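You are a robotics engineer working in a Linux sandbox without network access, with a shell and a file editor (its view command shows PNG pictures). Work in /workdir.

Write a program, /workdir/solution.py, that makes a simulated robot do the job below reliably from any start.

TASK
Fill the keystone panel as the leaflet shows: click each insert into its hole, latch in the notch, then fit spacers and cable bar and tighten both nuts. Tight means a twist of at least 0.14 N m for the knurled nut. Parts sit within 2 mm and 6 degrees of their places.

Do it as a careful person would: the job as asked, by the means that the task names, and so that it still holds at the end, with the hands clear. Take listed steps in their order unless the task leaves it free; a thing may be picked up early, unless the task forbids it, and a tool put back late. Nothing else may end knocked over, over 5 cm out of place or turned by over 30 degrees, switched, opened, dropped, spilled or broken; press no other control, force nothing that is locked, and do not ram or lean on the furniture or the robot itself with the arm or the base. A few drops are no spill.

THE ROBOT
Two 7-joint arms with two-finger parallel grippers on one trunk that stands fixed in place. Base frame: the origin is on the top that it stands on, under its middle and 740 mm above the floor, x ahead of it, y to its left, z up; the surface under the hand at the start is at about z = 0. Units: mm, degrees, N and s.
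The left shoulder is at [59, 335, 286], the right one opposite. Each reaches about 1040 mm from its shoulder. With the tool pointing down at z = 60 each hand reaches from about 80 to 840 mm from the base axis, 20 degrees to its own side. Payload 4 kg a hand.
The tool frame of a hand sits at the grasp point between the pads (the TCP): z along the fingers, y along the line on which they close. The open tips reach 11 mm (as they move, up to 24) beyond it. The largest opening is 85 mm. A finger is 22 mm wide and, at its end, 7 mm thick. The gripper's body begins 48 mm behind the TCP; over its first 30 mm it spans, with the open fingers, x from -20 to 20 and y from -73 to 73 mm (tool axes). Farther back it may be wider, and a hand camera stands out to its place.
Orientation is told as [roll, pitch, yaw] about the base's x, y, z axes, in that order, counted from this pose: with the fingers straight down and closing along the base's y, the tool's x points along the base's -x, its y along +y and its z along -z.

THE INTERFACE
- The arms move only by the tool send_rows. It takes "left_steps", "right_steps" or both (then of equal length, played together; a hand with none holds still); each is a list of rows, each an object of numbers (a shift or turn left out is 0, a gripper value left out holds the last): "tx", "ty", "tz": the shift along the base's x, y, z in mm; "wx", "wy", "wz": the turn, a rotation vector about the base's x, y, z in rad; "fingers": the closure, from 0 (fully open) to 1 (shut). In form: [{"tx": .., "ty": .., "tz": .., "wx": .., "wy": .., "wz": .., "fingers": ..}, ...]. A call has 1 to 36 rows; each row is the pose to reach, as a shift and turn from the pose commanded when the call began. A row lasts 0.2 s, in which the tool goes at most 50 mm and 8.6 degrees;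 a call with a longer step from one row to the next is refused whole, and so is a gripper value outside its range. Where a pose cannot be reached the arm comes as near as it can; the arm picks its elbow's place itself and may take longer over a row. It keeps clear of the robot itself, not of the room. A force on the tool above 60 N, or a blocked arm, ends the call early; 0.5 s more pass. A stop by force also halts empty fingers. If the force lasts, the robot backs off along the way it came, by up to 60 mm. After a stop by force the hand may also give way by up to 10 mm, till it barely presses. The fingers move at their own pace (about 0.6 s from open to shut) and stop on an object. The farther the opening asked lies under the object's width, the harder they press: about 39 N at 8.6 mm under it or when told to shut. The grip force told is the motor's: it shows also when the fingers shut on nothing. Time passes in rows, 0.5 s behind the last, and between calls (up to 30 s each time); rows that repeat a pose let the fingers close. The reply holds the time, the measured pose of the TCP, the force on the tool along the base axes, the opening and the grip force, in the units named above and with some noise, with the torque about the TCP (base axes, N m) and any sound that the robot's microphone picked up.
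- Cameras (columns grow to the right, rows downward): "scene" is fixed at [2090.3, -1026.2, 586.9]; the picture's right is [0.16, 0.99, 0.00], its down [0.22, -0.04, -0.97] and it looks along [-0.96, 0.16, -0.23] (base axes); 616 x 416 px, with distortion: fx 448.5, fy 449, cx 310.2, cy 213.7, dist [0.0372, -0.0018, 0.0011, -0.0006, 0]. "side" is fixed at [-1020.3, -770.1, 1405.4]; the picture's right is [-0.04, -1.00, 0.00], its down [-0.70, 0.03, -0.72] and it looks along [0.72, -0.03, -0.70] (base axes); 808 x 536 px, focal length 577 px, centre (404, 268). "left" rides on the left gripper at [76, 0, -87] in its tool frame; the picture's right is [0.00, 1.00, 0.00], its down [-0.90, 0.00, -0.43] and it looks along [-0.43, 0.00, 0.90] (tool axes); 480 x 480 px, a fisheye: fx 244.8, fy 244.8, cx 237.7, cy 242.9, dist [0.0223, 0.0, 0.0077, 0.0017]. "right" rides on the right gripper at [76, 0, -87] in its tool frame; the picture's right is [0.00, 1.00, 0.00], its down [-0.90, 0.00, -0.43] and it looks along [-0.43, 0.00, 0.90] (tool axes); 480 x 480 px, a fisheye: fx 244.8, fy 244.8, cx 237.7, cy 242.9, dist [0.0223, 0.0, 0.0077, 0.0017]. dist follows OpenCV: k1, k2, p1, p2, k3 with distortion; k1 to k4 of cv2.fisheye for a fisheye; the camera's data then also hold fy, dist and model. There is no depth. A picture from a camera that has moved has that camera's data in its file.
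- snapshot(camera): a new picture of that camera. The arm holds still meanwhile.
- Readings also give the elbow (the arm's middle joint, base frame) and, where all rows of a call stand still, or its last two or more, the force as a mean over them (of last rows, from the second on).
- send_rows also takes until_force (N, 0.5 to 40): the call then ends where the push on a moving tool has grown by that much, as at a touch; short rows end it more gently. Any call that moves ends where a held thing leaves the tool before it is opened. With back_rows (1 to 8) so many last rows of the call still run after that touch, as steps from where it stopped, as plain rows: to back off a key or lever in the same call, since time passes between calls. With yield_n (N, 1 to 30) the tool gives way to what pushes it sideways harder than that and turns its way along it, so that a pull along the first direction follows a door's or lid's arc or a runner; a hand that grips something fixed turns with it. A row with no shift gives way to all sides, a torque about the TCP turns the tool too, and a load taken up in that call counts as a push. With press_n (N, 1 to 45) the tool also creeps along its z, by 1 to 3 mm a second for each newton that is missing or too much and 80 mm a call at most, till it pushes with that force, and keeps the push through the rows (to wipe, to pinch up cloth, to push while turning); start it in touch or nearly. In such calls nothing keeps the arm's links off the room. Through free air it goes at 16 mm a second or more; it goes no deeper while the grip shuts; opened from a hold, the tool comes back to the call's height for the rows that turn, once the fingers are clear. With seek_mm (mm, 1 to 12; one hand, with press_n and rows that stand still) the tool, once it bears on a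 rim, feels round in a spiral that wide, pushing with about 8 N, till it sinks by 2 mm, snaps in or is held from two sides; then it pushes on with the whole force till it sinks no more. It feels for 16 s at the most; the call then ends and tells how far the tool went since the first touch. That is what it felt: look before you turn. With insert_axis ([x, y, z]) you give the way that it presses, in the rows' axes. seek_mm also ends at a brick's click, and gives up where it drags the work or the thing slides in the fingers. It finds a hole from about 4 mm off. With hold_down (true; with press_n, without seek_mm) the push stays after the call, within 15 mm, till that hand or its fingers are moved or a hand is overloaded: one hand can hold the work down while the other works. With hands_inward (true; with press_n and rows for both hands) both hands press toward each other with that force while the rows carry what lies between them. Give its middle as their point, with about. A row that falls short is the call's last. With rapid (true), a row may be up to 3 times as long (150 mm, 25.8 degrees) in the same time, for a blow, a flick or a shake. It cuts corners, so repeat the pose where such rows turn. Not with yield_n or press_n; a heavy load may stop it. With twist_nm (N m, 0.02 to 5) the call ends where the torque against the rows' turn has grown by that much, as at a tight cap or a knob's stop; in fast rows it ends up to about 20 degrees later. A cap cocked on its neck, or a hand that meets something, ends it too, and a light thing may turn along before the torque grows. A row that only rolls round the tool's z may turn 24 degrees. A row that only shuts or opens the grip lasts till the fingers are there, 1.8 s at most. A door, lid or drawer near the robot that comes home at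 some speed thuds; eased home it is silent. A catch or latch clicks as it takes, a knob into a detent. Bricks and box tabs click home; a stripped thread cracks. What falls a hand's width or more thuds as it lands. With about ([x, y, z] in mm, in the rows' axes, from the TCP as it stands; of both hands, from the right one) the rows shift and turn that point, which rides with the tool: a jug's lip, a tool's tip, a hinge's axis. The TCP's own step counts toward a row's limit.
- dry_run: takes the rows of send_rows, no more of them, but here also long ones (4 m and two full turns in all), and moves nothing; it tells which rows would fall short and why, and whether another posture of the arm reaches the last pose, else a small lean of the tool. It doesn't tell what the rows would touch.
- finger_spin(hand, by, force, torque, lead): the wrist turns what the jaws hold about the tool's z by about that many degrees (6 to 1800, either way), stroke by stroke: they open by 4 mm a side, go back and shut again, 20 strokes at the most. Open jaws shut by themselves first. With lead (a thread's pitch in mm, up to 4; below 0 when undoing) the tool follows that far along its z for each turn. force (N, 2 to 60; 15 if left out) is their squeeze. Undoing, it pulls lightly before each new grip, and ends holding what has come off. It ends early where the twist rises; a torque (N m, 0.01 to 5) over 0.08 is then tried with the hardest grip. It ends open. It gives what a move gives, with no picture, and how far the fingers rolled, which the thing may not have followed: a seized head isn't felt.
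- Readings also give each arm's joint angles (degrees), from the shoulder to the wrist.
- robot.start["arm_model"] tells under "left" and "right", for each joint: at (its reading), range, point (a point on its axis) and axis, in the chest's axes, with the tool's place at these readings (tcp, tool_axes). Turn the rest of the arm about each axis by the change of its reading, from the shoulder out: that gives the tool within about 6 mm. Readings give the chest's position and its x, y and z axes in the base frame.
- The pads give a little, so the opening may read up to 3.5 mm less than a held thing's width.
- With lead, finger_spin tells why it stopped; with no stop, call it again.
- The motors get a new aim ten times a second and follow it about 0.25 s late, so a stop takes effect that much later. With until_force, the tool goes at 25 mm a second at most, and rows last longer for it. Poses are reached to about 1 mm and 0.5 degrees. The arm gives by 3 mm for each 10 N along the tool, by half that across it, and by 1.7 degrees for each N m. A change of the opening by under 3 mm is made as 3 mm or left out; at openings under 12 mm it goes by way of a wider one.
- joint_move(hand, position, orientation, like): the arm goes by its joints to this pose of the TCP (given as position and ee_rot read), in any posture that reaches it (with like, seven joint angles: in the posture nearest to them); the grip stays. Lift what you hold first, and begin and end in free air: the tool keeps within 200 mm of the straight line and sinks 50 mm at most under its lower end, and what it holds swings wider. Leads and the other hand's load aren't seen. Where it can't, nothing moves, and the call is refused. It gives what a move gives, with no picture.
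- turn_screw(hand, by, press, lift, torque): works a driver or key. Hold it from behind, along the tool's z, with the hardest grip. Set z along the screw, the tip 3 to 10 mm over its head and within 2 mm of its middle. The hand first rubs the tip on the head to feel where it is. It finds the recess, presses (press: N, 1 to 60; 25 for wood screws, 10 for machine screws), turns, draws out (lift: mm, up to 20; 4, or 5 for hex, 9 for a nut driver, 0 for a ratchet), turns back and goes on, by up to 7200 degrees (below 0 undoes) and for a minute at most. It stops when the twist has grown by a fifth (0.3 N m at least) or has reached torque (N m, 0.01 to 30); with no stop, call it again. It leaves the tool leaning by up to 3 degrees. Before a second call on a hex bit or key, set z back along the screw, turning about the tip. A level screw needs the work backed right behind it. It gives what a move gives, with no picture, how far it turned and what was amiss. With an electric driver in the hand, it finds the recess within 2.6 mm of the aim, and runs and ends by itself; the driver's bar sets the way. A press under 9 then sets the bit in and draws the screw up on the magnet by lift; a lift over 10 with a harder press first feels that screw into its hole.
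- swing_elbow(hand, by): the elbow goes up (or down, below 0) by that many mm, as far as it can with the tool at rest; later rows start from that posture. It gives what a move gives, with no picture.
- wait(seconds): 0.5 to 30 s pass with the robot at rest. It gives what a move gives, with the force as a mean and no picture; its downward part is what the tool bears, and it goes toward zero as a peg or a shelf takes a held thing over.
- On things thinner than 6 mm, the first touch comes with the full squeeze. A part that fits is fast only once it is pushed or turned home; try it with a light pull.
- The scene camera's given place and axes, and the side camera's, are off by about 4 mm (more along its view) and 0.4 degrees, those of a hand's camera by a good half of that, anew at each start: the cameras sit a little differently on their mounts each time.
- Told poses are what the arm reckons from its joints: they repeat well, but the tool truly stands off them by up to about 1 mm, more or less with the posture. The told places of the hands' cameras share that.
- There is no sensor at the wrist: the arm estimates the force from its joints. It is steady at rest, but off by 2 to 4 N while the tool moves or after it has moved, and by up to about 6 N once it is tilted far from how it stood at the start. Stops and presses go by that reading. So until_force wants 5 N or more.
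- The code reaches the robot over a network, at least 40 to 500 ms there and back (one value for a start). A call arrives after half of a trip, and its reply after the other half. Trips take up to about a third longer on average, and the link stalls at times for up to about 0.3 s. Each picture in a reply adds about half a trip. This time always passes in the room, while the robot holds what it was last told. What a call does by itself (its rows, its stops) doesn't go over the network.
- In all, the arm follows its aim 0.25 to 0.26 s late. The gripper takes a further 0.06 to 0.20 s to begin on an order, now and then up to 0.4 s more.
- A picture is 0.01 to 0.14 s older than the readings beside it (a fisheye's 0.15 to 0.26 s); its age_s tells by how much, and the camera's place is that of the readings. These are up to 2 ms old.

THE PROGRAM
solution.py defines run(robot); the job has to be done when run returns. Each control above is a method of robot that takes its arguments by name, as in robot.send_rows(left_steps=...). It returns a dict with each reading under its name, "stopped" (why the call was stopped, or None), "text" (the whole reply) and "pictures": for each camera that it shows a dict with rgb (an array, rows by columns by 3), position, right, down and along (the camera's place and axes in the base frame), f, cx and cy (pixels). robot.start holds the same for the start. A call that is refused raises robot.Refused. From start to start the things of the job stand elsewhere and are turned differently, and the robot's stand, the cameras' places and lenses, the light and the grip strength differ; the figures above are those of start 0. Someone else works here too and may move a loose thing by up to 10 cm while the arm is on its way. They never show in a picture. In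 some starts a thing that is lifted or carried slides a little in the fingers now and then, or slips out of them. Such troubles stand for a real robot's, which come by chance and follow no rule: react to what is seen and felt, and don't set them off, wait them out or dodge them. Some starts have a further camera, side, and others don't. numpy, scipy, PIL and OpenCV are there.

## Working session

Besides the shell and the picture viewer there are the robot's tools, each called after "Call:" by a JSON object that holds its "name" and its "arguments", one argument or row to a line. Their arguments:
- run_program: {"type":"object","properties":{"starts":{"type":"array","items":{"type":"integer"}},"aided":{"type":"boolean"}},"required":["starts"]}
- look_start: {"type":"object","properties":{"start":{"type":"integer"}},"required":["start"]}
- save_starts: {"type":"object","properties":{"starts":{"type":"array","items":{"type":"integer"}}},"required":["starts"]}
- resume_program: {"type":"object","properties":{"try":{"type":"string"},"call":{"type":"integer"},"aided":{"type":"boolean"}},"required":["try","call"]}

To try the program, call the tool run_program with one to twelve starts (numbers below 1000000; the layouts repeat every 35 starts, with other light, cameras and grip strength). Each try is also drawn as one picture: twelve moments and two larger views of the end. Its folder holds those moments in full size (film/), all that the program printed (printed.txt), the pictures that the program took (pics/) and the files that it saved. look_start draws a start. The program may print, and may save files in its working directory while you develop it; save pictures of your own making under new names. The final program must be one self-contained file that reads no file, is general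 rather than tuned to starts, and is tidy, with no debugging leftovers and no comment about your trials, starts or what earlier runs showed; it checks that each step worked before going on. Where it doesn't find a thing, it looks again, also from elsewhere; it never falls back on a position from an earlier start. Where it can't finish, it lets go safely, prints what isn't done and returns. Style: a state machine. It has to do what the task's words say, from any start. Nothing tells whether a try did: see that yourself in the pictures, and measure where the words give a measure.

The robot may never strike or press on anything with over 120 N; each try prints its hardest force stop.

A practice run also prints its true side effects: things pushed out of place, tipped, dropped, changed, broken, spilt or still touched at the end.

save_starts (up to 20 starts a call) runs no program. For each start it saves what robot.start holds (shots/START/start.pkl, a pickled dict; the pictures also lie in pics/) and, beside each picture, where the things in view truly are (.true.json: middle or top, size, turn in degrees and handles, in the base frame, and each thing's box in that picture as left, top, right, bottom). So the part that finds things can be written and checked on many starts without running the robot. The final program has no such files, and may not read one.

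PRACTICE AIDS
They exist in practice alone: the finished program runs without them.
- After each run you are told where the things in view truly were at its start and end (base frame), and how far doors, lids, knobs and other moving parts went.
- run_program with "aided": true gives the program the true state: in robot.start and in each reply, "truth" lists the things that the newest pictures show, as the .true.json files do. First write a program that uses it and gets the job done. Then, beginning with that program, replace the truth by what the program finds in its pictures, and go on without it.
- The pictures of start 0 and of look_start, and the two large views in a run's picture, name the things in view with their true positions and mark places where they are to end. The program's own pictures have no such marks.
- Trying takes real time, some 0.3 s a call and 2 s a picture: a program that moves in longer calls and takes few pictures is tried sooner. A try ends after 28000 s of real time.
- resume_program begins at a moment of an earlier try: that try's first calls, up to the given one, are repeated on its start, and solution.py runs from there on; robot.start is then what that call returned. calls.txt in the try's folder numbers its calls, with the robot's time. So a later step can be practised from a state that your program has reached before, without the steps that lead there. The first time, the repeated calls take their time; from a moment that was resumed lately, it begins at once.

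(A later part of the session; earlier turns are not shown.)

```bash
cd /workdir; cat src/60_job.py
```

```text
# ---------------------------------------------------------------- the job

WORKING_GAP = 36
GENTLE_PUSHES, FIRM_PUSHES = (18, 28), (37, 45)
NUT_TORQUE, NUT_LEAD = 0.22, 0.8
MOST_MOVES, MOST_SETBACKS, MOST_DOUBTS, MOST_TROUBLES = 16, 12, 3, 40
ANY_OUTCOME = range(UPSIDE_DOWN + 1)


class State(Enum):
    PREPARE = auto()
    FIND_PANEL = auto()
    SURVEY = auto()
    CHOOSE = auto()
    LOCATE = auto()
    PLAN = auto()
    SHOVE = auto()
    PICK = auto()
    SET_DOWN = auto()
    ALIGN = auto()
    CLICK = auto()
    PRESS = auto()
    SLIP_ON = auto()
    TIGHTEN = auto()
    CHECK = auto()
    RECOVER = auto()
    LEAVE = auto()
    DONE = auto()


@dataclass(eq=False)
class Part:
    kind: Kind
    seat: tuple                     # in the panel frame
    step: int                       # parts of the same step may be fitted in any order
    pose: Pose = None               # None while it is not known
    clicked: bool = False
    fitted: bool = False
    outcomes: range = ANY_OUTCOME   # those that would be a gain over its last move
    spent: set = field(default_factory=set)     # the arms that cannot get at it where it is
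    moves: int = 0
    doubts: int = 0
    setbacks: int = 0


def leaflet_parts():
    """What the leaflet puts where."""
    return [Part(kind, (x, 0, 15), 0) for kind, x in zip(INSERT_KINDS, HOLE_XS)] \
        + [Part(SPACER_KIND, (x, 0, PLATE_TOP), 1) for x in STUD_XS] + [Part(BAR_KIND, (0, 0, 56), 2)] \
        + [Part(NUT_KIND, (x, 0, 62), 3) for x in STUD_XS]


class Job:
    """The state machine. Each state is the method of its name, and gives the next state."""

    def __init__(self, robot):
        self.robot, self.parts = robot, leaflet_parts()
        self.arms = {side: Arm(robot, side) for side in SHOULDERS}
        self.arm, self.panel, self.surveys, self.surveyed, self.disproved = self.arms["right"], None, 0, False, []
        self.part = self.move = self.goal = None
        self.views, self.idle_push, self.troubles = [], 0.0, 0

    def run(self):
        state = State.PREPARE
        while state is not State.DONE:
            trace(self, state)  # dev
            try:
                state = getattr(self, state.name.lower())()
            except (Trouble, self.robot.Refused) as trouble:
                print(f"{state.name}: {trouble}")
                self.troubles += 1
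                state = State.DONE if state is State.LEAVE else State.RECOVER
        missing = [part.kind.name + " (not confirmed)" * part.fitted for part in self.parts
                   if not part.fitted or part.doubts >= MOST_DOUBTS]
        print("Not done: " + ", ".join(missing) if missing else "The panel is filled and both nuts are tight.")

    # ------------------------------------------------------------ what is known

    def seat_of(self, part):
        return self.panel @ Pose(p=part.seat)

    def has_entered(self, part, pose):
        """Whether the part, in that pose, is the right way round in its hole or on its stud."""
        kind, seat = part.kind, self.seat_of(part)
        x, y, z = seat.inverse(pose(kind.middle)) - kind.middle
        return np.hypot(x, y) < 3.5 and z < kind.mouth - part.seat[2] + 1 and difference(kind, pose, seat) < 10

    def boxes(self, without=None):
        """Everything that the hand has to keep clear of."""
        if self.panel is None:
            return ROBOT_BOXES + [Box((-2000, 2000), (-2000, 2000), (0, 275))]
        boxes = fixed_boxes(self.panel) + [part.kind.box(part.pose, 0.3 if part.fitted else 2.5)
                                           for part in self.parts if part.pose and part is not without]
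        return boxes if self.surveyed else boxes + [Box((-480, 480), (-250, 170), (0, 60), self.panel)]

    @property
    def room(self):
        return Room(self.boxes())

    @property
    def ground(self):
        return Ground(self.panel, [part.kind.box(part.pose) for part in self.parts if part.fitted])

    def screens(self, without=None):
        """What may hide things in a picture."""
        fixed = [box.placed(self.panel) for box in [BOARD, LEAFLET] + HOLDER + PEGS] + ROBOT_BOXES
        return Room(fixed + [part.kind.box(part.pose) for part in self.parts if part.pose and part is not without])

    def balanced(self, view, without=None):
        return view.balanced(self.panel, [(part.kind.box(part.pose, 1), part.kind.paints)
                                          for part in self.parts if part.pose and part is not without])

    def look_at(self, target, distance, without=None, **wishes):
        """A list with one view of the target, or an empty one."""
        self.arm.untwist(self.room)
        view = self.arm.look_at(target, self.room, self.screens(without), distance, **wishes)
        return [self.balanced(view, without)] if view else []

    def calibrate(self):
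        """Finds how the camera sits on the hand, from views of the panel with the hand turned several ways."""
        views, first = [], np.sign(self.arm.wound)
        for wound, x, distance in ((100, 50, 175), (100, -50, 115), (30, -50, 175), (0, 50, 115), (-30, 0, 215),
                                   (-100, -50, 175), (-100, 50, 115)):
            views += self.look_at(self.panel([x, 25, 50]), distance, wound=wound * first, slant=15, unlike=views[-1:])
        screens = self.screens()
        panel = fit(views, FRAME, self.panel, (5, 5, 0.1, 0.02, 0.02, 3), (10, 7, 4, 3, 3, 3), screens,
                    mount_spreads=(3, 3, 3, 0.4, 0.4, 0.4)) if len(views) > 3 else None
        if panel is None or edge_support(views, FRAME, panel, screens)[0] < 0.3:
            raise Trouble(f"the {self.arm.side} camera does not make out the panel")
        log('calibrated', self.arm.side, len(views), panel.p, round(panel.yaw, 2), views[0].mount.p - CAMERA_MOUNT.p, edge_support(views, FRAME, panel, screens))  # dev
        self.arm.mount, self.arm.panel = views[0].mount, Pose(turn(z=panel.yaw), panel.p * [1, 1, 0])

    def work_with(self, side):
        """Makes that arm the working one; the other waits at its own side."""
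        if side != self.arm.side:
            self.arm.park(self.room)
            self.arm = self.arms[side]
        if self.arm.panel is None:
            self.calibrate()
        self.panel = self.arm.panel
        for part in self.parts:
            if part.fitted:
                part.pose = self.seat_of(part)

    # ------------------------------------------------------------ finding things

    def prepare(self):
        """Raises both hands over all that stands on the table, and swings the left one out of the way."""
        for arm in self.arms.values():
            if arm.stance[2] < 315:
                arm.lift(320 - arm.stance[2])
            arm.set_gap(WORKING_GAP)
        self.arms["left"].park(self.room)
        self.arm.untwist(self.room)
        return State.FIND_PANEL

    def find_panel(self):
        for stance in ((440, -200, 320, -90, 0), (520, -330, 320, -130, 0), (400, -60, 320, -90, 0),
                       (440, -560, 320, -180, 0)):
            self.arm.go(np.array(stance, float), self.room)
            view = self.arm.look()
            panel = spot_panel(view)
            panel = fit([view.balanced(panel)], FRAME, panel, (5, 5, 0.1, 0.1, 0.1, 3), (5, 3, 3))
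            log('panel', panel.p, round(panel.yaw, 1), edge_support([view], FRAME, panel))  # dev
            if edge_support([view], FRAME, panel)[0] > 0.38:
                self.panel = panel
                return State.SURVEY
        raise Trouble("the panel was not found")

    def survey(self):
        """Looks the board and its surroundings over for all the parts that are still loose."""
        loose, views, self.surveyed = [part for part in self.parts if not part.fitted], [], False
        self.work_with("right")
        shift = np.array([35 * ((self.surveys + 1) % 3 - 1), 0, 0])
        self.surveys += 1
        for xs, ys, slant in ((range(-280, 281, 140), (-40, 100), 0), (range(-360, 361, 180), (-140, 60), 20)):
            for part in loose:
                part.pose, part.spent = None, set()
            stops = [(x, ys[0], 26) for x in xs] + [(x, ys[1], 26) for x in xs[::-1]]
            for stop in self.panel(stops + shift):
                views += self.look_at(stop, 220, slant=slant)
            if len(views) < 3:
                raise Trouble("the arm finds no places to look from")
            if self.search(views, loose):
                break
        log('survey', len(views), [(part.kind.name[:3], part.pose and tuple(self.panel.inverse(part.pose(part.kind.middle)).round().astype(int).tolist())) for part in loose])  # dev
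        self.surveyed = True
        return State.CHOOSE

    def search(self, views, loose):
        """Finds the loose parts in the views, and tells whether that leaves no doubt.

        Of two alike, each is meant for the seat on its own side.
        """
        small = [part for part in loose if part.kind is not BAR_KIND]
        for part in set(loose) - set(small):
            part.pose = find_bar([self.balanced(view) for view in views], self.panel, self.screens())
        found = find_small_parts([self.balanced(view) for view in views], self.ground, [part.kind for part in small],
                                 self.screens(), self.disproved)
        for part, sighting in zip(small, found):
            part.pose = sighting and sighting.pose
        for first, second in zip(small, small[1:]):
            if first.kind is second.kind and second.pose and (first.pose.p - second.pose.p) @ self.panel.R[:, 0] > 0:
                first.pose, second.pose = second.pose, first.pose
        return all(part.pose for part in loose) and all(sighting.score > 300 for sighting in found)

    def choose(self):
        """Takes on the next part of the present step.

        Parts close to the panel go first, while there is still room, and one that has given trouble waits.
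        """
        pending = [part for part in self.parts if not part.fitted]
        pending = [part for part in pending if part.step == pending[0].step
                   and part.moves < MOST_MOVES and part.setbacks < MOST_SETBACKS]
        if not pending:
            return State.LEAVE
        if not any(part.pose for part in pending):
            for part in pending:
                part.setbacks += 2
            return State.SURVEY
        self.part = min((part for part in pending if part.pose), key=lambda part: (
            part.setbacks // 3, np.any(np.abs(self.panel.inverse(part.pose.p)[:2]) > (110, 65))))
        return State.LOCATE

    def locate(self):
        """Tells from close views how the part lies."""
        part, kind, screens = self.part, self.part.kind, self.screens(self.part)
        self.work_with(self.arm.side)
        spot, self.views, sighting = part.pose(kind.middle), [], None
        for count, along in enumerate((-70, 70, 0, -70, 70), 1):
            target = part.pose(kind.middle + [along * (kind is BAR_KIND), 0, 0])
            self.views += self.look_at(target, 125, part, slant=30, unlike=self.views)
            if len(self.views) < count:
                break
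            if count >= 3:
                sighting = refitted(self.views, kind, part.pose, BAR_ADRIFT, screens) if kind is BAR_KIND \
                    else identify(self.views, kind, spot, self.ground, screens, part.pose)
                log('sighting', sighting_text(self, sighting))  # dev
                if sighting.fill < -0.1 or sighting.lead > 45 and sighting.edges > 0.36:
                    break
        if sighting is None:
            part.spent.add(self.arm.side)
            return State.PLAN
        if sighting.merit < 0.42 or sighting.edges < 0.25:
            self.disproved.append((kind, spot))
            raise Trouble(f"the {kind.name} is not where it was last seen")
        part.pose = sighting.pose
        for twin in self.parts:
            if twin.kind is kind and not twin.fitted and self.has_entered(twin, sighting.pose):
                part.pose, twin.pose, self.part = twin.pose, part.pose, twin
        return State.PLAN

    def planner(self, thorough=False):
        arm_costs = {"right": 0.0, "left": 8.0} if self.arm.side == "right" else {"right": 2.0, "left": 1.5}
        return Planner(self.part.kind, self.seat_of(self.part), self.panel, self.boxes(self.part), arm_costs, thorough)

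    def options(self, part):
        """Yields the moves that the arms might make with the part, the best first."""
        gains = set(part.outcomes)
        for outcomes, thorough in ((gains, False), (set(ANY_OUTCOME) - gains, False), (set(ANY_OUTCOME), True)):
            yield from self.planner(thorough).moves(part.pose, outcomes, set(SHOULDERS) - part.spent)

    def plan(self):
        """Settles on the best move that an arm can really make, and goes above the part."""
        part, arm, room = self.part, self.arm, self.room
        arm.untwist(room)
        for count, move in enumerate(itertools.islice(self.options(part), 30)):
            if move.side != arm.side and count == 0:
                log('change to', move.side, move_text(move))  # dev
                part.moves += 1
                self.work_with(move.side)
                return State.LOCATE
            if move.side == arm.side:
                onward = [move.pick, move.above_pick, move.way, move.place]
                way = arm.way_to(move.above_pick, room, onward, move.opening)
                if way is not None:
                    log('move', move_text(move))  # dev
                    self.move = move
                    part.moves += 1
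                    arm.set_gap(move.opening)
                    arm.follow(way, room)
                    return State.PICK
        if arm.side not in part.spent:
            part.spent.add(arm.side)
            return State.PLAN
        return State.SHOVE

    # ------------------------------------------------------------ handling a part

    def shove(self):
        """Pushes a part that the jaws cannot get round into the open."""
        part = self.part
        part.setbacks, part.spent = part.setbacks + 1, set()
        for side, gap, start, end in itertools.islice(self.planner().shoves(part.pose), 12):
            self.work_with(side)
            arm, above = self.arm, raised(start, 40)
            way = arm.way_to(above, self.room, [start, end], gap)
            if way is not None:
                log('shove', side, gap, self.panel.inverse(start[:3]).round(), start[3:], (end - start).round())  # dev
                arm.set_gap(gap)
                arm.follow(way, self.room)
                end = raised(end, arm.lower(raised(start, -3), 6) - 2.3)
                log('lowered', wrap(arm.stance - start).round(1))  # dev
                arm.slide(end, 3.0, until_force=14)
                log('shoved', wrap(arm.stance - start).round(1), arm.reply['stopped'])  # dev
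                arm.lift(40)
                arm.set_gap(WORKING_GAP)
                return State.SURVEY
        print(f"There is no way to take the {part.kind.name} for now.")
        part.setbacks += 2
        return State.CHOOSE

    def pick(self):
        """Looks once more, takes the part and lifts it. One that has entered already might lift the panel along."""
        arm, part, kind, move = self.arm, self.part, self.part.kind, self.move
        view, screens = self.balanced(arm.look(), part), self.screens(part)
        sighting = judge([view], kind, part.pose, patches_of([view], kind, part.pose), screens)
        if sighting.fill < -0.2 and sighting.edges < 0.2 and part.setbacks < 3:
            log('last look', round(sighting.fill, 2), round(sighting.edges, 2))  # dev
            raise Trouble(f"the {kind.name} has moved")
        pose = fit_part([view, view] + self.views, kind, part.pose, (1, 1, 0.5, 1, 1, 2), (3, 3), screens)
        move.pick[:3] += pose(kind.middle) - part.pose(kind.middle)
        log('last look', pose(kind.middle) - part.pose(kind.middle), round(sighting.fill, 2), round(sighting.edges, 2))  # dev
        if arm.lower(move.pick) > 2:
            raise Trouble(f"the fingers met something at the {kind.name}")
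        arm.set_gap(max(move.width - 9, 0))
        if arm.gap > move.width - 7.5:
            arm.set_gap(0)
        log('grip', arm.gap, round(move.width, 1), (arm.stance - move.pick)[:3])  # dev
        if arm.gap < 6 or abs(arm.gap - move.width) > (3.5 if move.outcome == FITTED else 7.5):
            raise Trouble(f"the fingers did not close on the {kind.name} as planned")
        move.width = arm.gap
        move.held = Pose(p=arm.tool.inverse(move.pick[:3]) * [1, 0, 1]) @ move.held
        if move.outcome == FITTED:
            move.held = self.in_hand(self.balanced(arm.look(), part), (1, 0.7, 0.1, 0.3, 0.7, 0.7))
        part.pose, part.spent, arm.load = None, set(), [kind.box(move.held)]
        if move.outcome == FITTED and self.has_entered(part, pose):
            height = (pose(kind.middle) - self.seat_of(part)(kind.middle))[2]
            self.goal, self.idle_push = raised(arm.stance, -height), arm.push
            return self.fitting
        arm.lift(move.above_pick[2] - arm.stance[2])
        return State.ALIGN if move.outcome == FITTED else State.SET_DOWN

    def in_hand(self, view, spreads):
        """Where the view shows the part in the hand."""
        pose = fit_part([view], self.part.kind, view.tool @ self.move.held, spreads, (5, 3, 3), self.screens(self.part),
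                        view.tool.R)
        log('in hand', held_text(self, view, pose))  # dev
        return view.tool.inverse @ pose

    def holds(self):
        return bool(self.arm.load) and self.arm.gap > 0.5 * self.move.width

    def carry(self, goal):
        self.arm.go(goal, self.room)
        if not self.holds():
            raise Trouble(f"the {self.part.kind.name} slipped out of the fingers")

    def release(self, height):
        """Lets go of the part and rises from it."""
        arm = self.arm
        arm.ease(self.idle_push)
        self.part.pose, arm.load = arm.tool @ self.move.held, []
        arm.set_gap(self.move.opening)
        arm.lift(height)

    def set_down(self):
        """Stands or lays the part down, to take it anew from there."""
        part, move = self.part, self.move
        self.carry(move.above_place)
        self.idle_push = self.arm.push
        left = self.arm.lower(raised(move.place, -0.5), 7)
        log('set down', round(left, 1), round(self.arm.push - self.idle_push, 1))  # dev
        self.surveyed &= bool(left < 9)
        if left > (40 if move.undone else 9):
            raise Trouble(f"something is in the way of the {part.kind.name}")
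        self.release(move.above_place[2] - self.arm.stance[2] + 10)
        part.outcomes = ANY_OUTCOME if move.undone else range(move.outcome)
        return State.LOCATE if self.surveyed else State.SURVEY

    def seat_in(self, views, screens=()):
        """Where the views show the part's seat; the panel has some play in its holder."""
        screens = Room([*screens, *(part.kind.box(part.pose) for part in self.parts if part.pose)])
        panel = fit(views, FRAME, self.panel, (1.5, 1.5, 0.1, 0.02, 0.02, 0.5), (4, 3, 3), screens, self.part.seat)
        log('panel', panel(self.part.seat) - self.panel(self.part.seat), round(wrap(panel.yaw - self.panel.yaw), 2), np.array(edge_support(views, FRAME, panel, screens)))  # dev
        return panel @ Pose(p=self.part.seat)

    def aim(self, seat):
        """The stance that puts the part, as it is held, into the seat."""
        move = self.move
        stance = move.place if self.part.kind.is_round else stance_of(seat @ move.held.inverse)
        if abs(wrap(stance[3] - move.place[3])) > 90:
            stance = stance_of(seat @ Pose(turn(z=180)) @ move.held.inverse)
        return stances_with(move.held.p, seat.p, *stance[3:])

    def align(self):
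        """Brings the part just above its hole or stud, by a picture that shows both."""
        arm, part, kind, move = self.arm, self.part, self.part.kind, self.move
        depth = kind.mouth - part.seat[2]
        self.carry(move.above_place)
        if arm.lower(raised(self.aim(self.seat_of(part)), depth + 8)) > 3:
            self.surveyed = False
            raise Trouble(f"something is in the way of the {kind.name}")
        view = self.balanced(arm.look())
        held = self.in_hand(view, (1.5, 0.3, 1.5, 0.3, 5, 0.5))
        if np.linalg.norm(held.p - move.held.p) > 1.2 or held.angle_to(move.held) > 3:
            raise Trouble(f"the {kind.name} slid in the fingers")
        self.goal, self.idle_push = self.aim(self.seat_in([view], [kind.box(view.tool @ held)])), arm.push
        for height in (4, 2):
            arm.slide(raised(self.goal, depth + height), 1.5)
        log('aimed', wrap(arm.stance - self.goal - [0, 0, depth, 0, 0]))  # dev
        return self.fitting

    @property
    def fitting(self):
        """The state that fits the part."""
        states = {NUT_KIND: State.TIGHTEN, SPACER_KIND: State.SLIP_ON, BAR_KIND: State.SLIP_ON}
        return states.get(self.part.kind, State.CLICK)

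    def height(self):
        """How far the held part is above its seat."""
        return self.arm.stance[2] - self.goal[2]

    def enter(self):
        """Feeds the part into its hole or onto its stud, feeling round for it where it bears on the rim."""
        arm, depth = self.arm, self.part.kind.mouth - self.part.seat[2]
        for _ in range(2):
            if self.height() > depth - 2 and arm.push - self.idle_push < 5:
                arm.slide(raised(self.goal, depth - 6), 1.0, until_force=9)
                log('entered', round(depth - self.height(), 1), round(arm.push - self.idle_push, 1), (arm.stance - self.goal)[:2])  # dev
        if self.height() > depth - 2:
            arm.send([{}] * 3, press_n=10, seek_mm=3, insert_axis=[0, 0, -1])
            log('sought', round(depth - self.height(), 1), (arm.stance - self.goal)[:2], arm.reply['stopped'])  # dev
            self.goal[:2] = arm.stance[:2]
        if self.height() > depth - 2 or not self.holds():
            raise Trouble(f"the {self.part.kind.name} does not go in")

    def snaps(self, forces):
        """Pushes down with one force after the other until a latch is heard, and tells whether it was."""
        for force in forces:
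            if "snap" not in self.arm.sounds:
                self.arm.send([{}] * 4, press_n=force, insert_axis=[0, 0, -1])
                log('pushed', round(self.height(), 1), round(self.arm.push - self.idle_push, 1), self.arm.sounds)  # dev
        self.part.clicked |= "snap" in self.arm.sounds
        return self.part.clicked

    def click(self):
        """Pushes an insert home, as far as the grip on it allows."""
        self.arm.sounds = ""
        self.enter()
        if not self.snaps(GENTLE_PUSHES) and self.height() > 5.5:
            raise Trouble(f"the {self.part.kind.name} sticks in the mouth of its hole")
        clicked = self.part.clicked or self.snaps(FIRM_PUSHES[:1])
        self.release(35)
        return State.CHECK if clicked else State.PRESS

    def press(self):
        """Presses an insert that has not clicked or stands askew with the shut fingertips."""
        self.part.pose = self.seat_of(self.part)
        for side, self.goal in itertools.islice(self.planner().presses(), 8):
            self.work_with(side)
            arm, room = self.arm, self.room
            way = arm.way_to(raised(self.goal, 30), room, [self.goal])
            if way is not None:
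                log('press', side, self.goal.round())  # dev
                arm.follow(way, room)
                arm.set_gap(0)
                self.idle_push, arm.sounds = arm.push, ""
                if arm.lower(self.goal) < 10:
                    self.snaps(GENTLE_PUSHES if self.part.clicked else GENTLE_PUSHES + FIRM_PUSHES)
                arm.ease(self.idle_push)
                arm.lift(35)
                arm.set_gap(WORKING_GAP)
                break
        return State.CHECK

    def slip_on(self):
        """Lets a spacer or the bar down the studs."""
        self.enter()
        if self.arm.lower(raised(self.goal, -1), 12) > 3.5:
            raise Trouble(f"the {self.part.kind.name} does not go down")
        log('down', round(self.height(), 1), round(self.arm.push - self.idle_push, 1))  # dev
        self.release(45)
        return State.CHECK

    def tighten(self):
        """Sets a nut on its stud and spins it down until it is tight."""
        arm = self.arm
        if self.height() > 4.5:
            arm.slide(raised(self.goal, 3.5), 0.7, until_force=6)
        log('nut on', round(self.height(), 1), round(arm.push - self.idle_push, 1), (arm.stance - self.goal)[:2])  # dev
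        if not self.holds():
            raise Trouble("the nut slipped out of the fingers")
        arm.ease(self.idle_push)
        self.part.pose, arm.load, arm.sounds = self.seat_of(self.part), [], ""
        for height in (3, 1, 1, 1, 1):
            stop = arm.note(self.robot.finger_spin(hand=arm.side, by=1800, force=15, torque=NUT_TORQUE, lead=NUT_LEAD))
            log('spin', round(self.height(), 1), arm.reply.get('fingers rolled'), arm.gap, stop, arm.sounds, arm.reading('torque'))  # dev
            if stop or arm.gap < self.move.width:
                break
            arm.lift(height - self.height())
        arm.lift(35)
        if "torque" not in str(stop):
            raise Trouble("the nut did not come tight")
        return State.CHECK

    def check(self):
        """Looks whether the part sits in its seat; one that is not quite home is taken on again."""
        part, kind, screens = self.part, self.part.kind, self.screens(self.part)
        part.pose, views, sighting, is_insert = self.seat_of(part), [], None, kind in INSERT_KINDS
        for along in (-80, 80, -80, 80):
            target = part.pose(1.8 * kind.middle + [along * (kind is BAR_KIND), 0, 0])
            views += self.look_at(target, 120, part, slant=25, unlike=views)
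            if len(views) > 1:
                seat, spreads = self.seat_in(views), (1.5, 1.5, 2, 5, 5, 3) if is_insert else (1, 1, 2, 1, 1, 1)
                sighting = refitted(views, kind, seat, spreads, screens)
                off = np.linalg.norm(sighting.pose(kind.middle) - seat(kind.middle))
                log('check', sighting_text(self, sighting), round(off, 1), round(difference(kind, sighting.pose, seat), 1))  # dev
                if sighting.edges > 0.3 and off < 2 and difference(kind, sighting.pose, seat) < 4.5:
                    part.fitted = part.clicked or not is_insert
                    break
        if sighting and sighting.edges < 0.25:
            part.pose, part.clicked = None, False
            raise Trouble(f"the {kind.name} is not in its seat")
        if not part.fitted:
            part.doubts += 1
            print(f"The {kind.name} may not be quite home.")
            if part.doubts < MOST_DOUBTS:
                return State.PRESS if is_insert else State.LOCATE
            part.fitted = True
        return State.CHOOSE

    # ------------------------------------------------------------ when something went wrong, and at the end

    def recover(self):
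        """Puts a held part back where it came from, or backs away with an empty hand and looks round anew."""
        arm, part, move = self.arm, self.part, self.move
        if self.troubles > (MOST_TROUBLES if self.panel else 2):
            return State.LEAVE
        arm.note(self.robot.wait(seconds=0.5))
        if self.panel is None:
            return State.PREPARE
        if part and not part.fitted:
            part.setbacks += 1
        if self.holds():
            arm.ease(self.idle_push)
            arm.lift(max(move.above_place[2] - arm.stance[2], 10))
            if arm.twisted or move.undone:
                arm.straighten(self.room)
            move.place, move.above_place, move.undone = move.pick, move.above_pick, True
            return State.SET_DOWN
        arm.load = []
        if arm.gap < 30:
            arm.set_gap(max(arm.gap + 8, 20))
        if arm.stance[2] < 85:
            arm.lift(95 - arm.stance[2])
        return State.SURVEY

    def leave(self):
        """Lets go safely and takes the hand away from the work."""
        arm = self.arm
        if self.holds():
            self.idle_push = arm.push
            arm.lower(raised(arm.stance, -arm.tool(TIP_POINT)[2]), 7)
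            self.release(40)
        if arm.stance[2] < 160:
            arm.lift(170 - arm.stance[2])
        return State.DONE


def run(robot):
    Job(robot).run()
```

Call:
{"name": "run_program", "arguments": {
  "starts": [170,164],
  "aided": true
}}

```text
start 170: the program ran to its end; ended at 1270 s after 760 calls; force stops 0; side effects: none; picture: runs/040_start170/film.png
truly, at the start (base frame, mm): bar spacer middle [586.0, -395.0, 34.0], turned 102.0 degrees; bar spacer middle [350.0, -486.0, 20.0], turned -135.0 degrees; cable bar middle [393.0, -201.0, 26.0], turned -45.0 degrees; panel jack middle [308.0, -381.0, 9.0], turned -48.0 degrees; panel jack middle [42.0, -142.0, 9.0], turned -112.0 degrees; panel jack middle [250.0, -146.0, 31.0], turned -33.0 degrees; coax coupler middle [369.0, -265.0, 31.0], turned -50.0 degrees; panel jack middle [90.0, -186.0, 9.0], turned -82.0 degrees; panel jack middle [399.0, -509.0, 9.0], turned 166.0 degrees; panel jack middle [78.0, -81.0, 17.0], turned 75.0 degrees; blanking insert middle [154.0, -91.0, 23.0], turned -85.0 degrees; knurled nut middle [418.0, -455.0, 22.0], turned -141.0 degrees; knurled nut middle [317.0, -464.0, 8.0], turned -6.0 degrees; keystone panel leaflet middle [501.0, -101.0, 133.0], turned -43.0 degrees; panel work board middle [341.0, -253.0, 14.0], turned -45.0 degrees; keystone panel middle [297.0, -297.0, 41.0], turned -45.0 degrees
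truly, at the end (base frame, mm): bar spacer middle [586.0, -395.0, 34.0], turned 102.0 degrees; bar spacer middle [350.0, -486.0, 20.0], turned -135.0 degrees; cable bar middle [393.0, -201.0, 26.0], turned -45.0 degrees; panel jack middle [237.0, -238.0, 32.0], turned -45.0 degrees; panel jack middle [254.0, -255.0, 32.0], turned -45.0 degrees; panel jack middle [271.0, -272.0, 32.0], turned -44.0 degrees; coax coupler middle [288.0, -289.0, 32.0], turned -45.0 degrees; panel jack middle [305.0, -306.0, 32.0], turned -45.0 degrees; panel jack middle [322.0, -323.0, 32.0], turned -45.0 degrees; panel jack middle [339.0, -339.0, 32.0], turned -44.0 degrees; blanking insert middle [356.0, -356.0, 26.0], turned -44.0 degrees; knurled nut middle [418.0, -455.0, 22.0], turned -141.0 degrees; knurled nut middle [317.0, -464.0, 8.0], turned -6.0 degrees; keystone panel middle [297.0, -297.0, 41.0], turned -45.0 degrees; panel work board middle [341.0, -253.0, 14.0], turned -45.0 degrees; keystone panel leaflet middle [501.0, -101.0, 133.0], turned -43.0 degrees
Not done: spacer, spacer, cable bar, nut, nut
calls 760 pics 137 t 1269.6 cpu 55

start 164: the program ran to its end; ended at 1322 s after 899 calls; force stops 0; side effects: none; picture: runs/040_start164/film.png
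truly, at the start (base frame, mm): bar spacer middle [376.0, -570.0, 20.0], turned 57.0 degrees; bar spacer middle [433.0, -399.0, 34.0], turned -164.0 degrees; cable bar middle [393.0, -271.0, 26.0], turned -45.0 degrees; panel jack middle [513.0, -559.0, 23.0], turned -63.0 degrees; panel jack middle [39.0, -246.0, 9.0], turned -126.0 degrees; panel jack middle [250.0, -217.0, 31.0], turned -33.0 degrees; coax coupler middle [369.0, -335.0, 31.0], turned -50.0 degrees; panel jack middle [228.0, -118.0, 23.0], turned 159.0 degrees; panel jack middle [139.0, -213.0, 23.0], turned -71.0 degrees; panel jack middle [213.0, -176.0, 23.0], turned -176.0 degrees; blanking insert middle [312.0, -293.0, 23.0], turned 56.0 degrees; knurled nut middle [554.0, -601.0, 8.0], turned -103.0 degrees; knurled nut middle [557.0, -462.0, 22.0], turned -87.0 degrees; keystone panel middle [297.0, -368.0, 41.0], turned -45.0 degrees; keystone panel leaflet middle [493.0, -149.0, 133.0], turned -50.0 degrees; panel work board middle [341.0, -324.0, 14.0], turned -45.0 degrees
truly, at the end (base frame, mm): bar spacer middle [376.0, -570.0, 20.0], turned 57.0 degrees; bar spacer middle [433.0, -399.0, 34.0], turned -164.0 degrees; cable bar middle [393.0, -272.0, 26.0], turned -45.0 degrees; panel jack middle [238.0, -308.0, 32.0], turned -45.0 degrees; panel jack middle [255.0, -325.0, 32.0], turned -46.0 degrees; panel jack middle [272.0, -342.0, 32.0], turned -45.0 degrees; coax coupler middle [288.0, -359.0, 32.0], turned -45.0 degrees; panel jack middle [305.0, -376.0, 32.0], turned -46.0 degrees; panel jack middle [322.0, -393.0, 32.0], turned -45.0 degrees; panel jack middle [339.0, -410.0, 33.0], turned -46.0 degrees; blanking insert middle [356.0, -427.0, 26.0], turned -45.0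 degrees; knurled nut middle [554.0, -601.0, 8.0], turned -103.0 degrees; knurled nut middle [557.0, -462.0, 22.0], turned -87.0 degrees; keystone panel middle [297.0, -367.0, 41.0], turned -45.0 degrees; panel work board middle [341.0, -324.0, 14.0], turned -45.0 degrees; keystone panel leaflet middle [493.0, -149.0, 133.0], turned -50.0 degrees
ALIGN: the orange jack slid in the fingers
LOCATE: the red jack is not where it was last seen
SET_DOWN: the right arm was stopped: stopped in row 17 (right hand): the held thing left the tool; the commanded pose is now the measured one
Not done: spacer, spacer, cable bar, nut, nut
calls 899 pics 167 t 1322.0 cpu 71
```

```bash
cd /workdir; cat src/50_plan.py
```

```text
# ---------------------------------------------------------------- planning how to take a part and where to put it

FITTED, UPRIGHT, LYING, UPSIDE_DOWN = range(4)      # how many more moves a part needs
TILTS = (-45, -40, -35, -25, -15, -8, 0, 8, 15, 25, 35, 40, 45, 50, 55, 58)
PAD_HALF_WIDTH, GROUND_MARGIN = 11.0, 1.5
TIP_POINT = np.array([0, 0, TIP])
SHOVING_GAPS = ((0, -7), (30, 15), (17, -15.5), (25, -19.5))    # with the TCP's place ahead of the face that pushes


@dataclass
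class Move:
    """Taking a part up at one stance and letting it go at another."""
    side: str
    pick: np.ndarray
    held: Pose          # the part in the tool frame
    width: float
    opening: float
    outcome: int
    cost: float
    swing: float = 0.0  # how far the tilt changes on the way
    place: np.ndarray = None
    above_pick: np.ndarray = None
    above_place: np.ndarray = None
    way: np.ndarray = None
    undone: bool = False    # whether the part is on its way back to where it was taken


def closings(kind, pose, step):
    """Yields the yaws at which jaws can close on a part, each with the attitude that they force on it."""
    if kind.is_round:
        level = np.cross(UP, pose.R[:, 2]) if abs(pose.R[2, 2]) < 0.98 else np.array([1.0, 0, 0])
    else:
        level = min(pose.R.T[:2], key=lambda axis: abs(axis[2]))
    for yaw in heading(level) + np.arange(0, 360, step):
        across = turn(z=yaw)[:, 1]
        own = across @ pose.R
        faces = unit([own * [1, 1, 0], own * UP] if kind.is_round else np.diag(own))
        face = pose.R @ max(faces, key=lambda face: face @ own)
        aligning = unit(np.cross(face, across)) * np.radians(angle_between(face, across))
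        yield yaw, Rotation.from_rotvec(aligning).as_matrix() @ pose.R


def swings(kind, yaw, attitude):
    """Yields the changes of tilt after which a held part can be set down, each with how it then rests."""
    ahead, across, _ = -turn(z=yaw).T
    endwise = abs(attitude[:, 2] @ across) > 0.5
    if endwise and kind.is_round:
        yield 0.0, LYING
        return
    axis = attitude[:, 0 if endwise else 2]
    outcomes = [LYING] * 4 if endwise else [UPRIGHT, LYING, UPRIGHT if kind is SPACER_KIND else UPSIDE_DOWN, LYING]
    for quarter, outcome in enumerate(outcomes):
        swing = wrap(np.degrees(np.arctan2(axis @ ahead, axis[2])) - 90 * quarter)
        yield swing, outcome
        if kind is NUT_KIND and outcome == LYING and abs(swing) > 60:
            yield swing - 10 * np.sign(swing), outcome


def width_of(kind, held):
    """How wide a held part is between the pads."""
    across = np.abs(held.R[1])
    return np.hypot(*across[:2]) * kind.size[0] + across[2] * kind.size[2] if kind.is_round else across @ kind.size


class Planner:
    """Finds the moves that bring one part nearer to its seat."""

    def __init__(self, kind, seat, panel, boxes, arm_costs, thorough=False):
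        self.kind, self.seat, self.panel, self.arm_costs, self.thorough = kind, seat, panel, arm_costs, thorough
        self.room, self.hands, self.openings = Room(boxes), {}, {}
        spots = panel(grid(np.arange(-260, 261, 20), (56, 78, 100), [BOARD_TOP]))
        self.standing = Room([box for box in boxes if box.corners()[:, 2].max() > BOARD_TOP + 1])
        free = self.standing.distance(spots, 45)
        self.spots = spots[free > 25]
        onward = np.min([self.easiest(arm, self.spots + 30 * UP) + self.easiest(arm, seat.p + 40 * UP)
                         for arm in SHOULDERS], axis=0)
        self.spot_costs = ((45 - free[free > 25]) / 14) ** 2 + np.minimum(onward, 8) / 2 \
            + np.linalg.norm(self.spots - seat.p, axis=1) / 120

    def fitting_tilts(self):
        return (0,) if self.kind is NUT_KIND else (0, -7, 7, -13, 13)

    def easiest(self, side, places):
        """The least strain with which an arm holds a part upright over the places."""
        yaws = heading(places - SHOULDERS[side]) + 180
        return np.min([strain(side, stances_with(np.zeros(3), places, yaws, tilt)) for tilt in self.fitting_tilts()], 0)

    def opening_at(self, side, stance, width, least=0.0):
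        """The widest opening with which the hand can come down to the stance and close there, or None."""
        key = (side, *stance.round(1), round(width), round(least))
        if key not in self.openings:
            clear = (gap for gap in max(width, least) + np.array([12, 7]) if self.is_clear(side, stance, gap))
            self.openings[key] = next(clear, None) if self.is_clear(side, stance, width) else None
        return self.openings[key]

    def hand(self, side, gap):
        key = side, round(gap)
        self.hands[key] = self.hands.get(key) or Hand(*key)
        return self.hands[key]

    def is_clear(self, side, stance, gap):
        clearance = self.hand(side, gap).clearance(self.room, raised(stance, np.array([0, 3, 15, 35])))
        return np.all(clearance > [0.5, 1.5, 1.5, 1.5])

    def moves(self, pose, outcomes, sides=SHOULDERS):
        """Yields moves with one of the outcomes for a part with that pose, the best first.

        Each has a clear way, and leaves the part where a move with a better outcome can follow.
        """
        for move in self.candidates(pose, outcomes, sides):
            tool, top = tool_pose(move.pick), self.kind.box(pose).corners()[:, 2].max()
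            move.above_pick = raised(move.pick, max(top - tool(TIP_POINT)[2], 5) + 18)
            move.above_place = raised(move.place, 30 + (self.kind.mouth - self.seat.p[2]) * (move.outcome == FITTED))
            hand = Hand(move.side, move.width, [self.kind.box(move.held)])
            task = hand, self.room, move.above_pick, move.above_place, winding(move.side, move.pick)
            move.way = next(itertools.chain(ways(*task), detours(*task)), None)
            if move.way is None: log('no way', move.side, move.outcome, level=2)  # dev
            if move.way is not None and (move.outcome == FITTED or next(
                    self.moves(tool_pose(move.place) @ move.held, [move.outcome - 1]), None)):
                yield move

    def candidates(self, pose, outcomes, sides):
        if FITTED in outcomes:
            yield from itertools.islice(self.fitting_moves(pose, sides), 8)
        grips = [grip for outcome in set(outcomes) - {FITTED} if self.kind is not BAR_KIND
                 for grip in itertools.islice(self.grips(pose, outcome, sides), 8)]
        for grip in sorted(grips, key=lambda grip: grip.cost + 5 * grip.outcome):
            yield from self.with_places(grip)[:3]

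    def fitting_moves(self, pose, sides=SHOULDERS):
        """Yields the moves that take an upright part to its seat, the best first."""
        kind, axis = self.kind, pose.R[:, 2]
        if (abs(axis[2]) if kind is SPACER_KIND else axis[2]) < np.cos(np.radians(10)):
            return
        pose = about_middle(kind, turn(z=self.seat.yaw if kind.is_round else pose.yaw), pose(kind.middle))
        turns = np.arange(0, 360, 15) if kind.is_round else (0, 180)
        twists = turns if kind.is_round or kind is BAR_KIND else [0]
        own, twist, tilt = grid(turns, twists, self.fitting_tilts()).T
        tips = np.multiply.outer(np.maximum(kind.tips, Ground(self.panel).height(pose.p) + GROUND_MARGIN - pose.p[2])
                                 + PAD_HALF_WIDTH * np.abs(np.sin(np.radians(tilt))), UP)
        picks = stances_with(TIP_POINT, pose(tips), pose.yaw + own, tilt)
        places = stances_with(TIP_POINT, self.seat(tips), self.seat.yaw + own + twist, tilt)
        costs = np.array([strain(side, picks) + strain(side, places) + self.arm_costs[side]
                          + np.abs(winding(side, picks) - winding(side, places)) / 90 + (tilt / 8) ** 2
                          + np.abs(winding(side, places)) / 180 for side in SHOULDERS])
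        for side, k, cost in by_cost(costs, sides):
            opening = self.opening_at(side, picks[k], kind.size[1])
            if opening and self.opening_at(side, places[k], kind.size[1]):
                spun = Pose(turn(z=-twist[k]))
                yield Move(side, picks[k], tool_pose(picks[k]).inverse @ pose @ spun, kind.size[1], opening, FITTED,
                           cost, place=places[k])

    def grips(self, pose, outcome, sides=SHOULDERS):
        """Yields the ways to take a part so that it can be set down with that outcome, roughly the best first."""
        kind, middle = self.kind, pose(self.kind.middle)
        step, tilts, count = (7.5, range(-45, 59, 5), 2500) if self.thorough else (15, TILTS, 200)
        options = [(attitude, yaw, tilt, swing, pose.angle_to(Pose(attitude)))
                   for yaw, attitude in closings(kind, pose, step)
                   for swing, result in swings(kind, yaw, attitude) if result == outcome
                   for tilt in tilts if TILTS[0] - 1 <= tilt + swing <= TILTS[-1] + 1]
        if not options:
            return
        yaw, tilt, swing, skew = np.array([option[1:] for option in options]).T
        stances = stances_with(TIP_POINT - 5 * UP, middle, yaw, tilt)
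        costs = np.array([strain(side, stances) + self.arm_costs[side] + (skew / 9) ** 2
                          + (tilt / 60) ** 2 + ((tilt + swing) / 60) ** 2 for side in SHOULDERS])
        for side, k, cost in itertools.islice(by_cost(costs, sides), count):
            aligned = about_middle(kind, options[k][0], middle)
            span = 2 * np.abs((pose(kind.shape.points) - middle) @ turn(z=yaw[k])[:, 1]).max()
            width = width_of(kind, tool_pose(stances[k]).inverse @ aligned)
            dip = width / 2 * np.sin(np.radians(skew[k]))
            for pick, hold in self.finger_places(side, aligned, stances[k], swing[k], width, max(span - 3, width), dip):
                opening = self.opening_at(side, pick, width, span - 3)
                if opening:
                    yield Move(side, pick, tool_pose(pick).inverse @ aligned, width, opening, outcome,
                               cost + 8 * max(0.55 - hold, 0), swing[k])
                    break

    def finger_places(self, side, pose, stance, swing, width, span, dip):
        """The best few stances of that yaw and tilt, each with the share of a part that the pads cover.

        Until the jaws have levelled a leaning part, one of its faces lies lower by the dip.
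        """
        kind, axes, middle, hand = self.kind, tool_axes(stance), pose(self.kind.middle), self.hand(side, span + 7)
        if hand.clearance(self.room, stance, 9) < -16:
            return []
        core = (pose(kind.core()) - middle - dip * UP) @ axes
        tips = grid(np.arange(-12, 12.1, 1.5), [0], np.arange(-10, 20, 0.75))
        later = tool_axes(stance + [0, 0, 0, 0, swing])
        covered = (np.abs(core[:, 0] - tips[:, None, 0]) < PAD_HALF_WIDTH - 1) & (core[:, 2] < tips[:, None, 2])
        hold = covered.mean(1)
        room_later = tips @ later[2] - PAD_HALF_WIDTH * abs(later[2, 0]) + drop(kind, later @ axes.T @ pose.R)
        tips, hold = (values[(hold > 0.2) & (room_later > GROUND_MARGIN)] for values in (tips, hold))
        if not len(tips):
            return []
        edges = [(x, y, 0) for x in (-11, -4, 4, 11) for y in (width / 2, span / 2 + 10.5)] \
            + [(x, y, z) for x in (-11, 11) for y in (width / 2, span / 2 + 17) for z in (-9, -15, -22)]
        edges = np.vstack([edges, np.multiply(edges, (1, -1, 1))])
        clear = self.room.distance(middle + (tips[:, None] + edges) @ axes.T, 4).min(1)
        stances = stances_with(TIP_POINT, middle + tips @ axes.T, *stance[3:])
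        order = np.argsort(-hold * (1 + 0.08 * clear - 0.005 * np.abs(tips[:, 0])))
        order = order[((clear > GROUND_MARGIN) & np.isfinite(strain(side, stances)))[order]]
        if self.thorough and len(order):
            order = order[::len(order) // 24 + 1]
            order = order[hand.clearance(self.room, stances[order], 2) > 1]
        return [(stances[k], hold[k]) for k in order[::len(order) // 3 + 1]]

    def with_places(self, grip):
        """The grip with places on the board from which the part can go on, the best first."""
        side, tilt, moves = grip.side, grip.pick[4] + grip.swing, []
        height = drop(self.kind, tool_axes(np.array([0, 0, 0, 0, tilt])) @ grip.held.R)
        for yaw in self.panel.yaw + np.arange(0, 360, 15):
            places = stances_with(grip.held(self.kind.middle), self.spots + height * UP, yaw, tilt)
            turning = np.abs(winding(side, places) - winding(side, grip.pick))
            costs = self.spot_costs + strain(side, places) + turning / 150
            clear = (k for k in np.argsort(costs)[:8] if np.isfinite(costs[k])
                     and self.opening_at(side, places[k], grip.width) == grip.width + 12)
            for k in itertools.islice(clear, 1):
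                pose = tool_pose(places[k]) @ grip.held
                sequels = self.fitting_moves(pose) if grip.outcome == UPRIGHT else self.grips(pose, grip.outcome - 1)
                if onward := next(sequels, None):
                    moves.append(replace(grip, place=places[k], cost=grip.cost + costs[k] + onward.cost))
        return sorted(moves, key=lambda move: move.cost)

    def presses(self):
        """Yields side and stance for the shut fingertips to press on the middle of a seated insert, the best first."""
        own, tilt = grid(range(0, 360, 90), self.fitting_tilts()).T
        stances = stances_with(TIP_POINT, self.seat(2 * self.kind.middle), self.seat.yaw + own, tilt)
        stances[:, :3] += PAD_HALF_WIDTH * np.sign(tilt)[:, None] * tool_axes(stances)[..., 0]
        costs = np.array([strain(side, stances) + self.arm_costs[side] + np.abs(winding(side, stances)) / 180
                          + (tilt != 0) * np.where(own % 180, 4, 12) + (tilt / 8) ** 2 for side in SHOULDERS])
        for side, k, _ in by_cost(costs, SHOULDERS):
            if self.is_clear(side, stances[k], 0):
                yield side, stances[k]

    def shifts(self, pose):
        """The free ways in which a part can slide, those that lead farthest into the open first."""
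        skin, shares = self.kind.box(pose).skin(5) + 2 * UP, np.linspace(0, 1, 8)[:, None]
        touching = min(self.room.distance(skin).min(), 0) - 1
        bearings = pose.yaw + np.arange(0, 360, 90) if self.kind is BAR_KIND else self.panel.yaw + np.arange(0, 360, 30)
        shifts = [turn(z=bearing) @ [length, 0, 0] for bearing, length in grid(bearings, (25, 40, 55))]
        middle = pose(self.kind.middle) * [1, 1, 0] + BOARD_TOP * UP
        free = [shift for shift in shifts if self.room.distance(skin[:, None] + shares * shift).min() > touching]
        return sorted(free, key=lambda shift: abs(np.linalg.norm(shift) - self.kind.size[0] / 4) / 12
                      - self.standing.distance(middle + shift, 35))

    def shoves(self, pose):
        """Yields side, opening, start and end of ways to push a part into the open with a finger, the best first."""
        kind, box = self.kind, self.kind.box(pose)
        skin, body = box.skin(5), Room([box])
        for shift, along in itertools.product(self.shifts(pose), (0, -60, 60, -110, 110) if kind is BAR_KIND else [0]):
            centre, (ahead, aside, _) = pose(kind.middle + [along, 0, 0]), turn(z=heading(shift)).T
            facing = skin[np.abs((skin - centre) @ aside) < PAD_HALF_WIDTH]
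            face = centre + ahead * (((facing - centre) @ ahead).min() - 1.5)
            heights = np.arange(facing[:, 2].min() + GROUND_MARGIN, facing[:, 2].max() - 2, 1.5)
            height, yaw, tilt = grid(heights, heading(shift) + np.array([-90, 90]), (0, -10, 10)).T
            for gap, offset in SHOVING_GAPS:
                starts = stances_with(TIP_POINT, (face + offset * ahead) * [1, 1, 0] + np.outer(height, UP), yaw, tilt)
                ends, hands = starts + np.r_[shift, 0, 0], {side: self.hand(side, gap) for side in SHOULDERS}
                fits = np.minimum(*(hands["right"].clearance(room, starts) for room in (self.room, body))) > 0.3
                costs = np.array([strain(side, starts) + strain(side, ends) + np.abs(tilt) / 10 + height / 4
                                  + np.abs(winding(side, starts)) / 180 + self.arm_costs[side] for side in SHOULDERS])
                for side, k, _ in by_cost(np.where(fits, costs, np.inf), SHOULDERS):
                    way = subdivided([raised(starts[k], 40), starts[k], ends[k], raised(ends[k], 40)], 6, 5)
                    hand = hands[side]
                    if hand.clearance(self.room, way).min() > 0.3 and hand.clearance(body, way[:7]).min() > 0.3:
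                        yield side, gap, starts[k], ends[k]


def by_cost(costs, sides):
    """Yields side, index and cost for the finite costs of those sides; they come in one row for each arm."""
    costs = np.where([[side in sides] for side in SHOULDERS], costs, np.inf)
    for flat in np.argsort(costs, axis=None)[:np.isfinite(costs).sum()]:
        row, k = divmod(flat, costs.shape[1])
        yield list(SHOULDERS)[row], k, costs[row, k]
```

```bash
cd /workdir; for r in 040_start170 040_start164; do echo; echo == $r; grep -v "claim\|found\|elbow" runs/$r/log.txt | awk '/^PRESS/{printf "\n%s %s",$1,$2} /^ +press/{printf " [%s]",$0} /pushed/{printf " | %s %s %s",$2,$3,$4} /^ +check/{printf " chk %s %s",$(NF-1),$NF} /^!!/{printf " %s",$0}'; done
```

```text
== 040_start170

PRESS blue [    press left [ 237. -238.   73.  135.    0.]] | -0.4 14.3 snap chk 0.4 1.2
PRESS green [    press left [ 254. -255.   73.  135.    0.]] | 5.2 15.2  | 4.3 27.1  | -0.5 34.5 snap chk 0.2 0.7
PRESS yellow [    press left [ 271. -272.   73.  135.    0.]] | -0.3 15.2 snap chk 0.1 2.1
PRESS coax [    press left [ 288. -289.   73.  135.    0.]] | 1.0 15.9  | -0.1 26.1 snap chk 0.9 0.7
PRESS orange [    press right [ 306. -305.   73.  225.    0.]] | -0.4 17.5 snap chk 0.6 1.4
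PRESS red [    press right [ 323. -322.   73.  225.    0.]] | -0.6 18.6 snap chk 0.5 0.6
PRESS purple [    press right [ 340. -339.   73.  135.    0.]] | -0.3 16.5 snap chk 0.4 1.4
PRESS blanking [    press right [ 357. -356.   61.  135.    0.]] | 0.8 18.3  | -0.2 29.7 snap chk 1.1 2.7 !! Not done: spacer, spacer, cable bar, nut, nut
== 040_start164

PRESS blue [    press left [ 237. -308.   73.  135.    0.]] | -0.6 15.4 snap chk 0.6 1.6
PRESS green [    press left [ 254. -325.   73.  135.    0.]] | 3.8 15.9  | -0.8 24.3 snap chk 0.7 1.2
PRESS yellow [    press left [ 271. -342.   73.  135.    0.]] | -0.5 14.4 snap chk 0.4 2.3
PRESS coax [    press right [ 282. -365.   74.  225.   -7.]] | 0.6 16.2  | -0.7 27.9 snap chk 0.4 1.0 !! ALIGN: the orange jack slid in the fingers
PRESS orange [    press right [ 306. -377.   73.  135.    0.]] | -0.5 16.8 snap chk 0.4 2.2 !! LOCATE: the red jack is not where it was last seen
PRESS red [    press right [ 323. -394.   73.  135.    0.]] | 2.5 15.5  | -0.7 27.4 snap chk 0.3 0.7 !! SET_DOWN: the right arm was stopped: stopped in row 17 (right hand): the held thing left the tool; the commanded pose is now the measured one
PRESS purple [    press right [ 339. -411.   73.  135.    0.]] | 0.6 12.8 snap chk 1.4 2.0
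PRESS blanking [    press right [ 356. -428.   61.  135.    0.]] | 0.6 18.7  | -0.5 27.0 snap chk 0.6 1.3 !! Not done: spacer, spacer, cable bar, nut, nut
```

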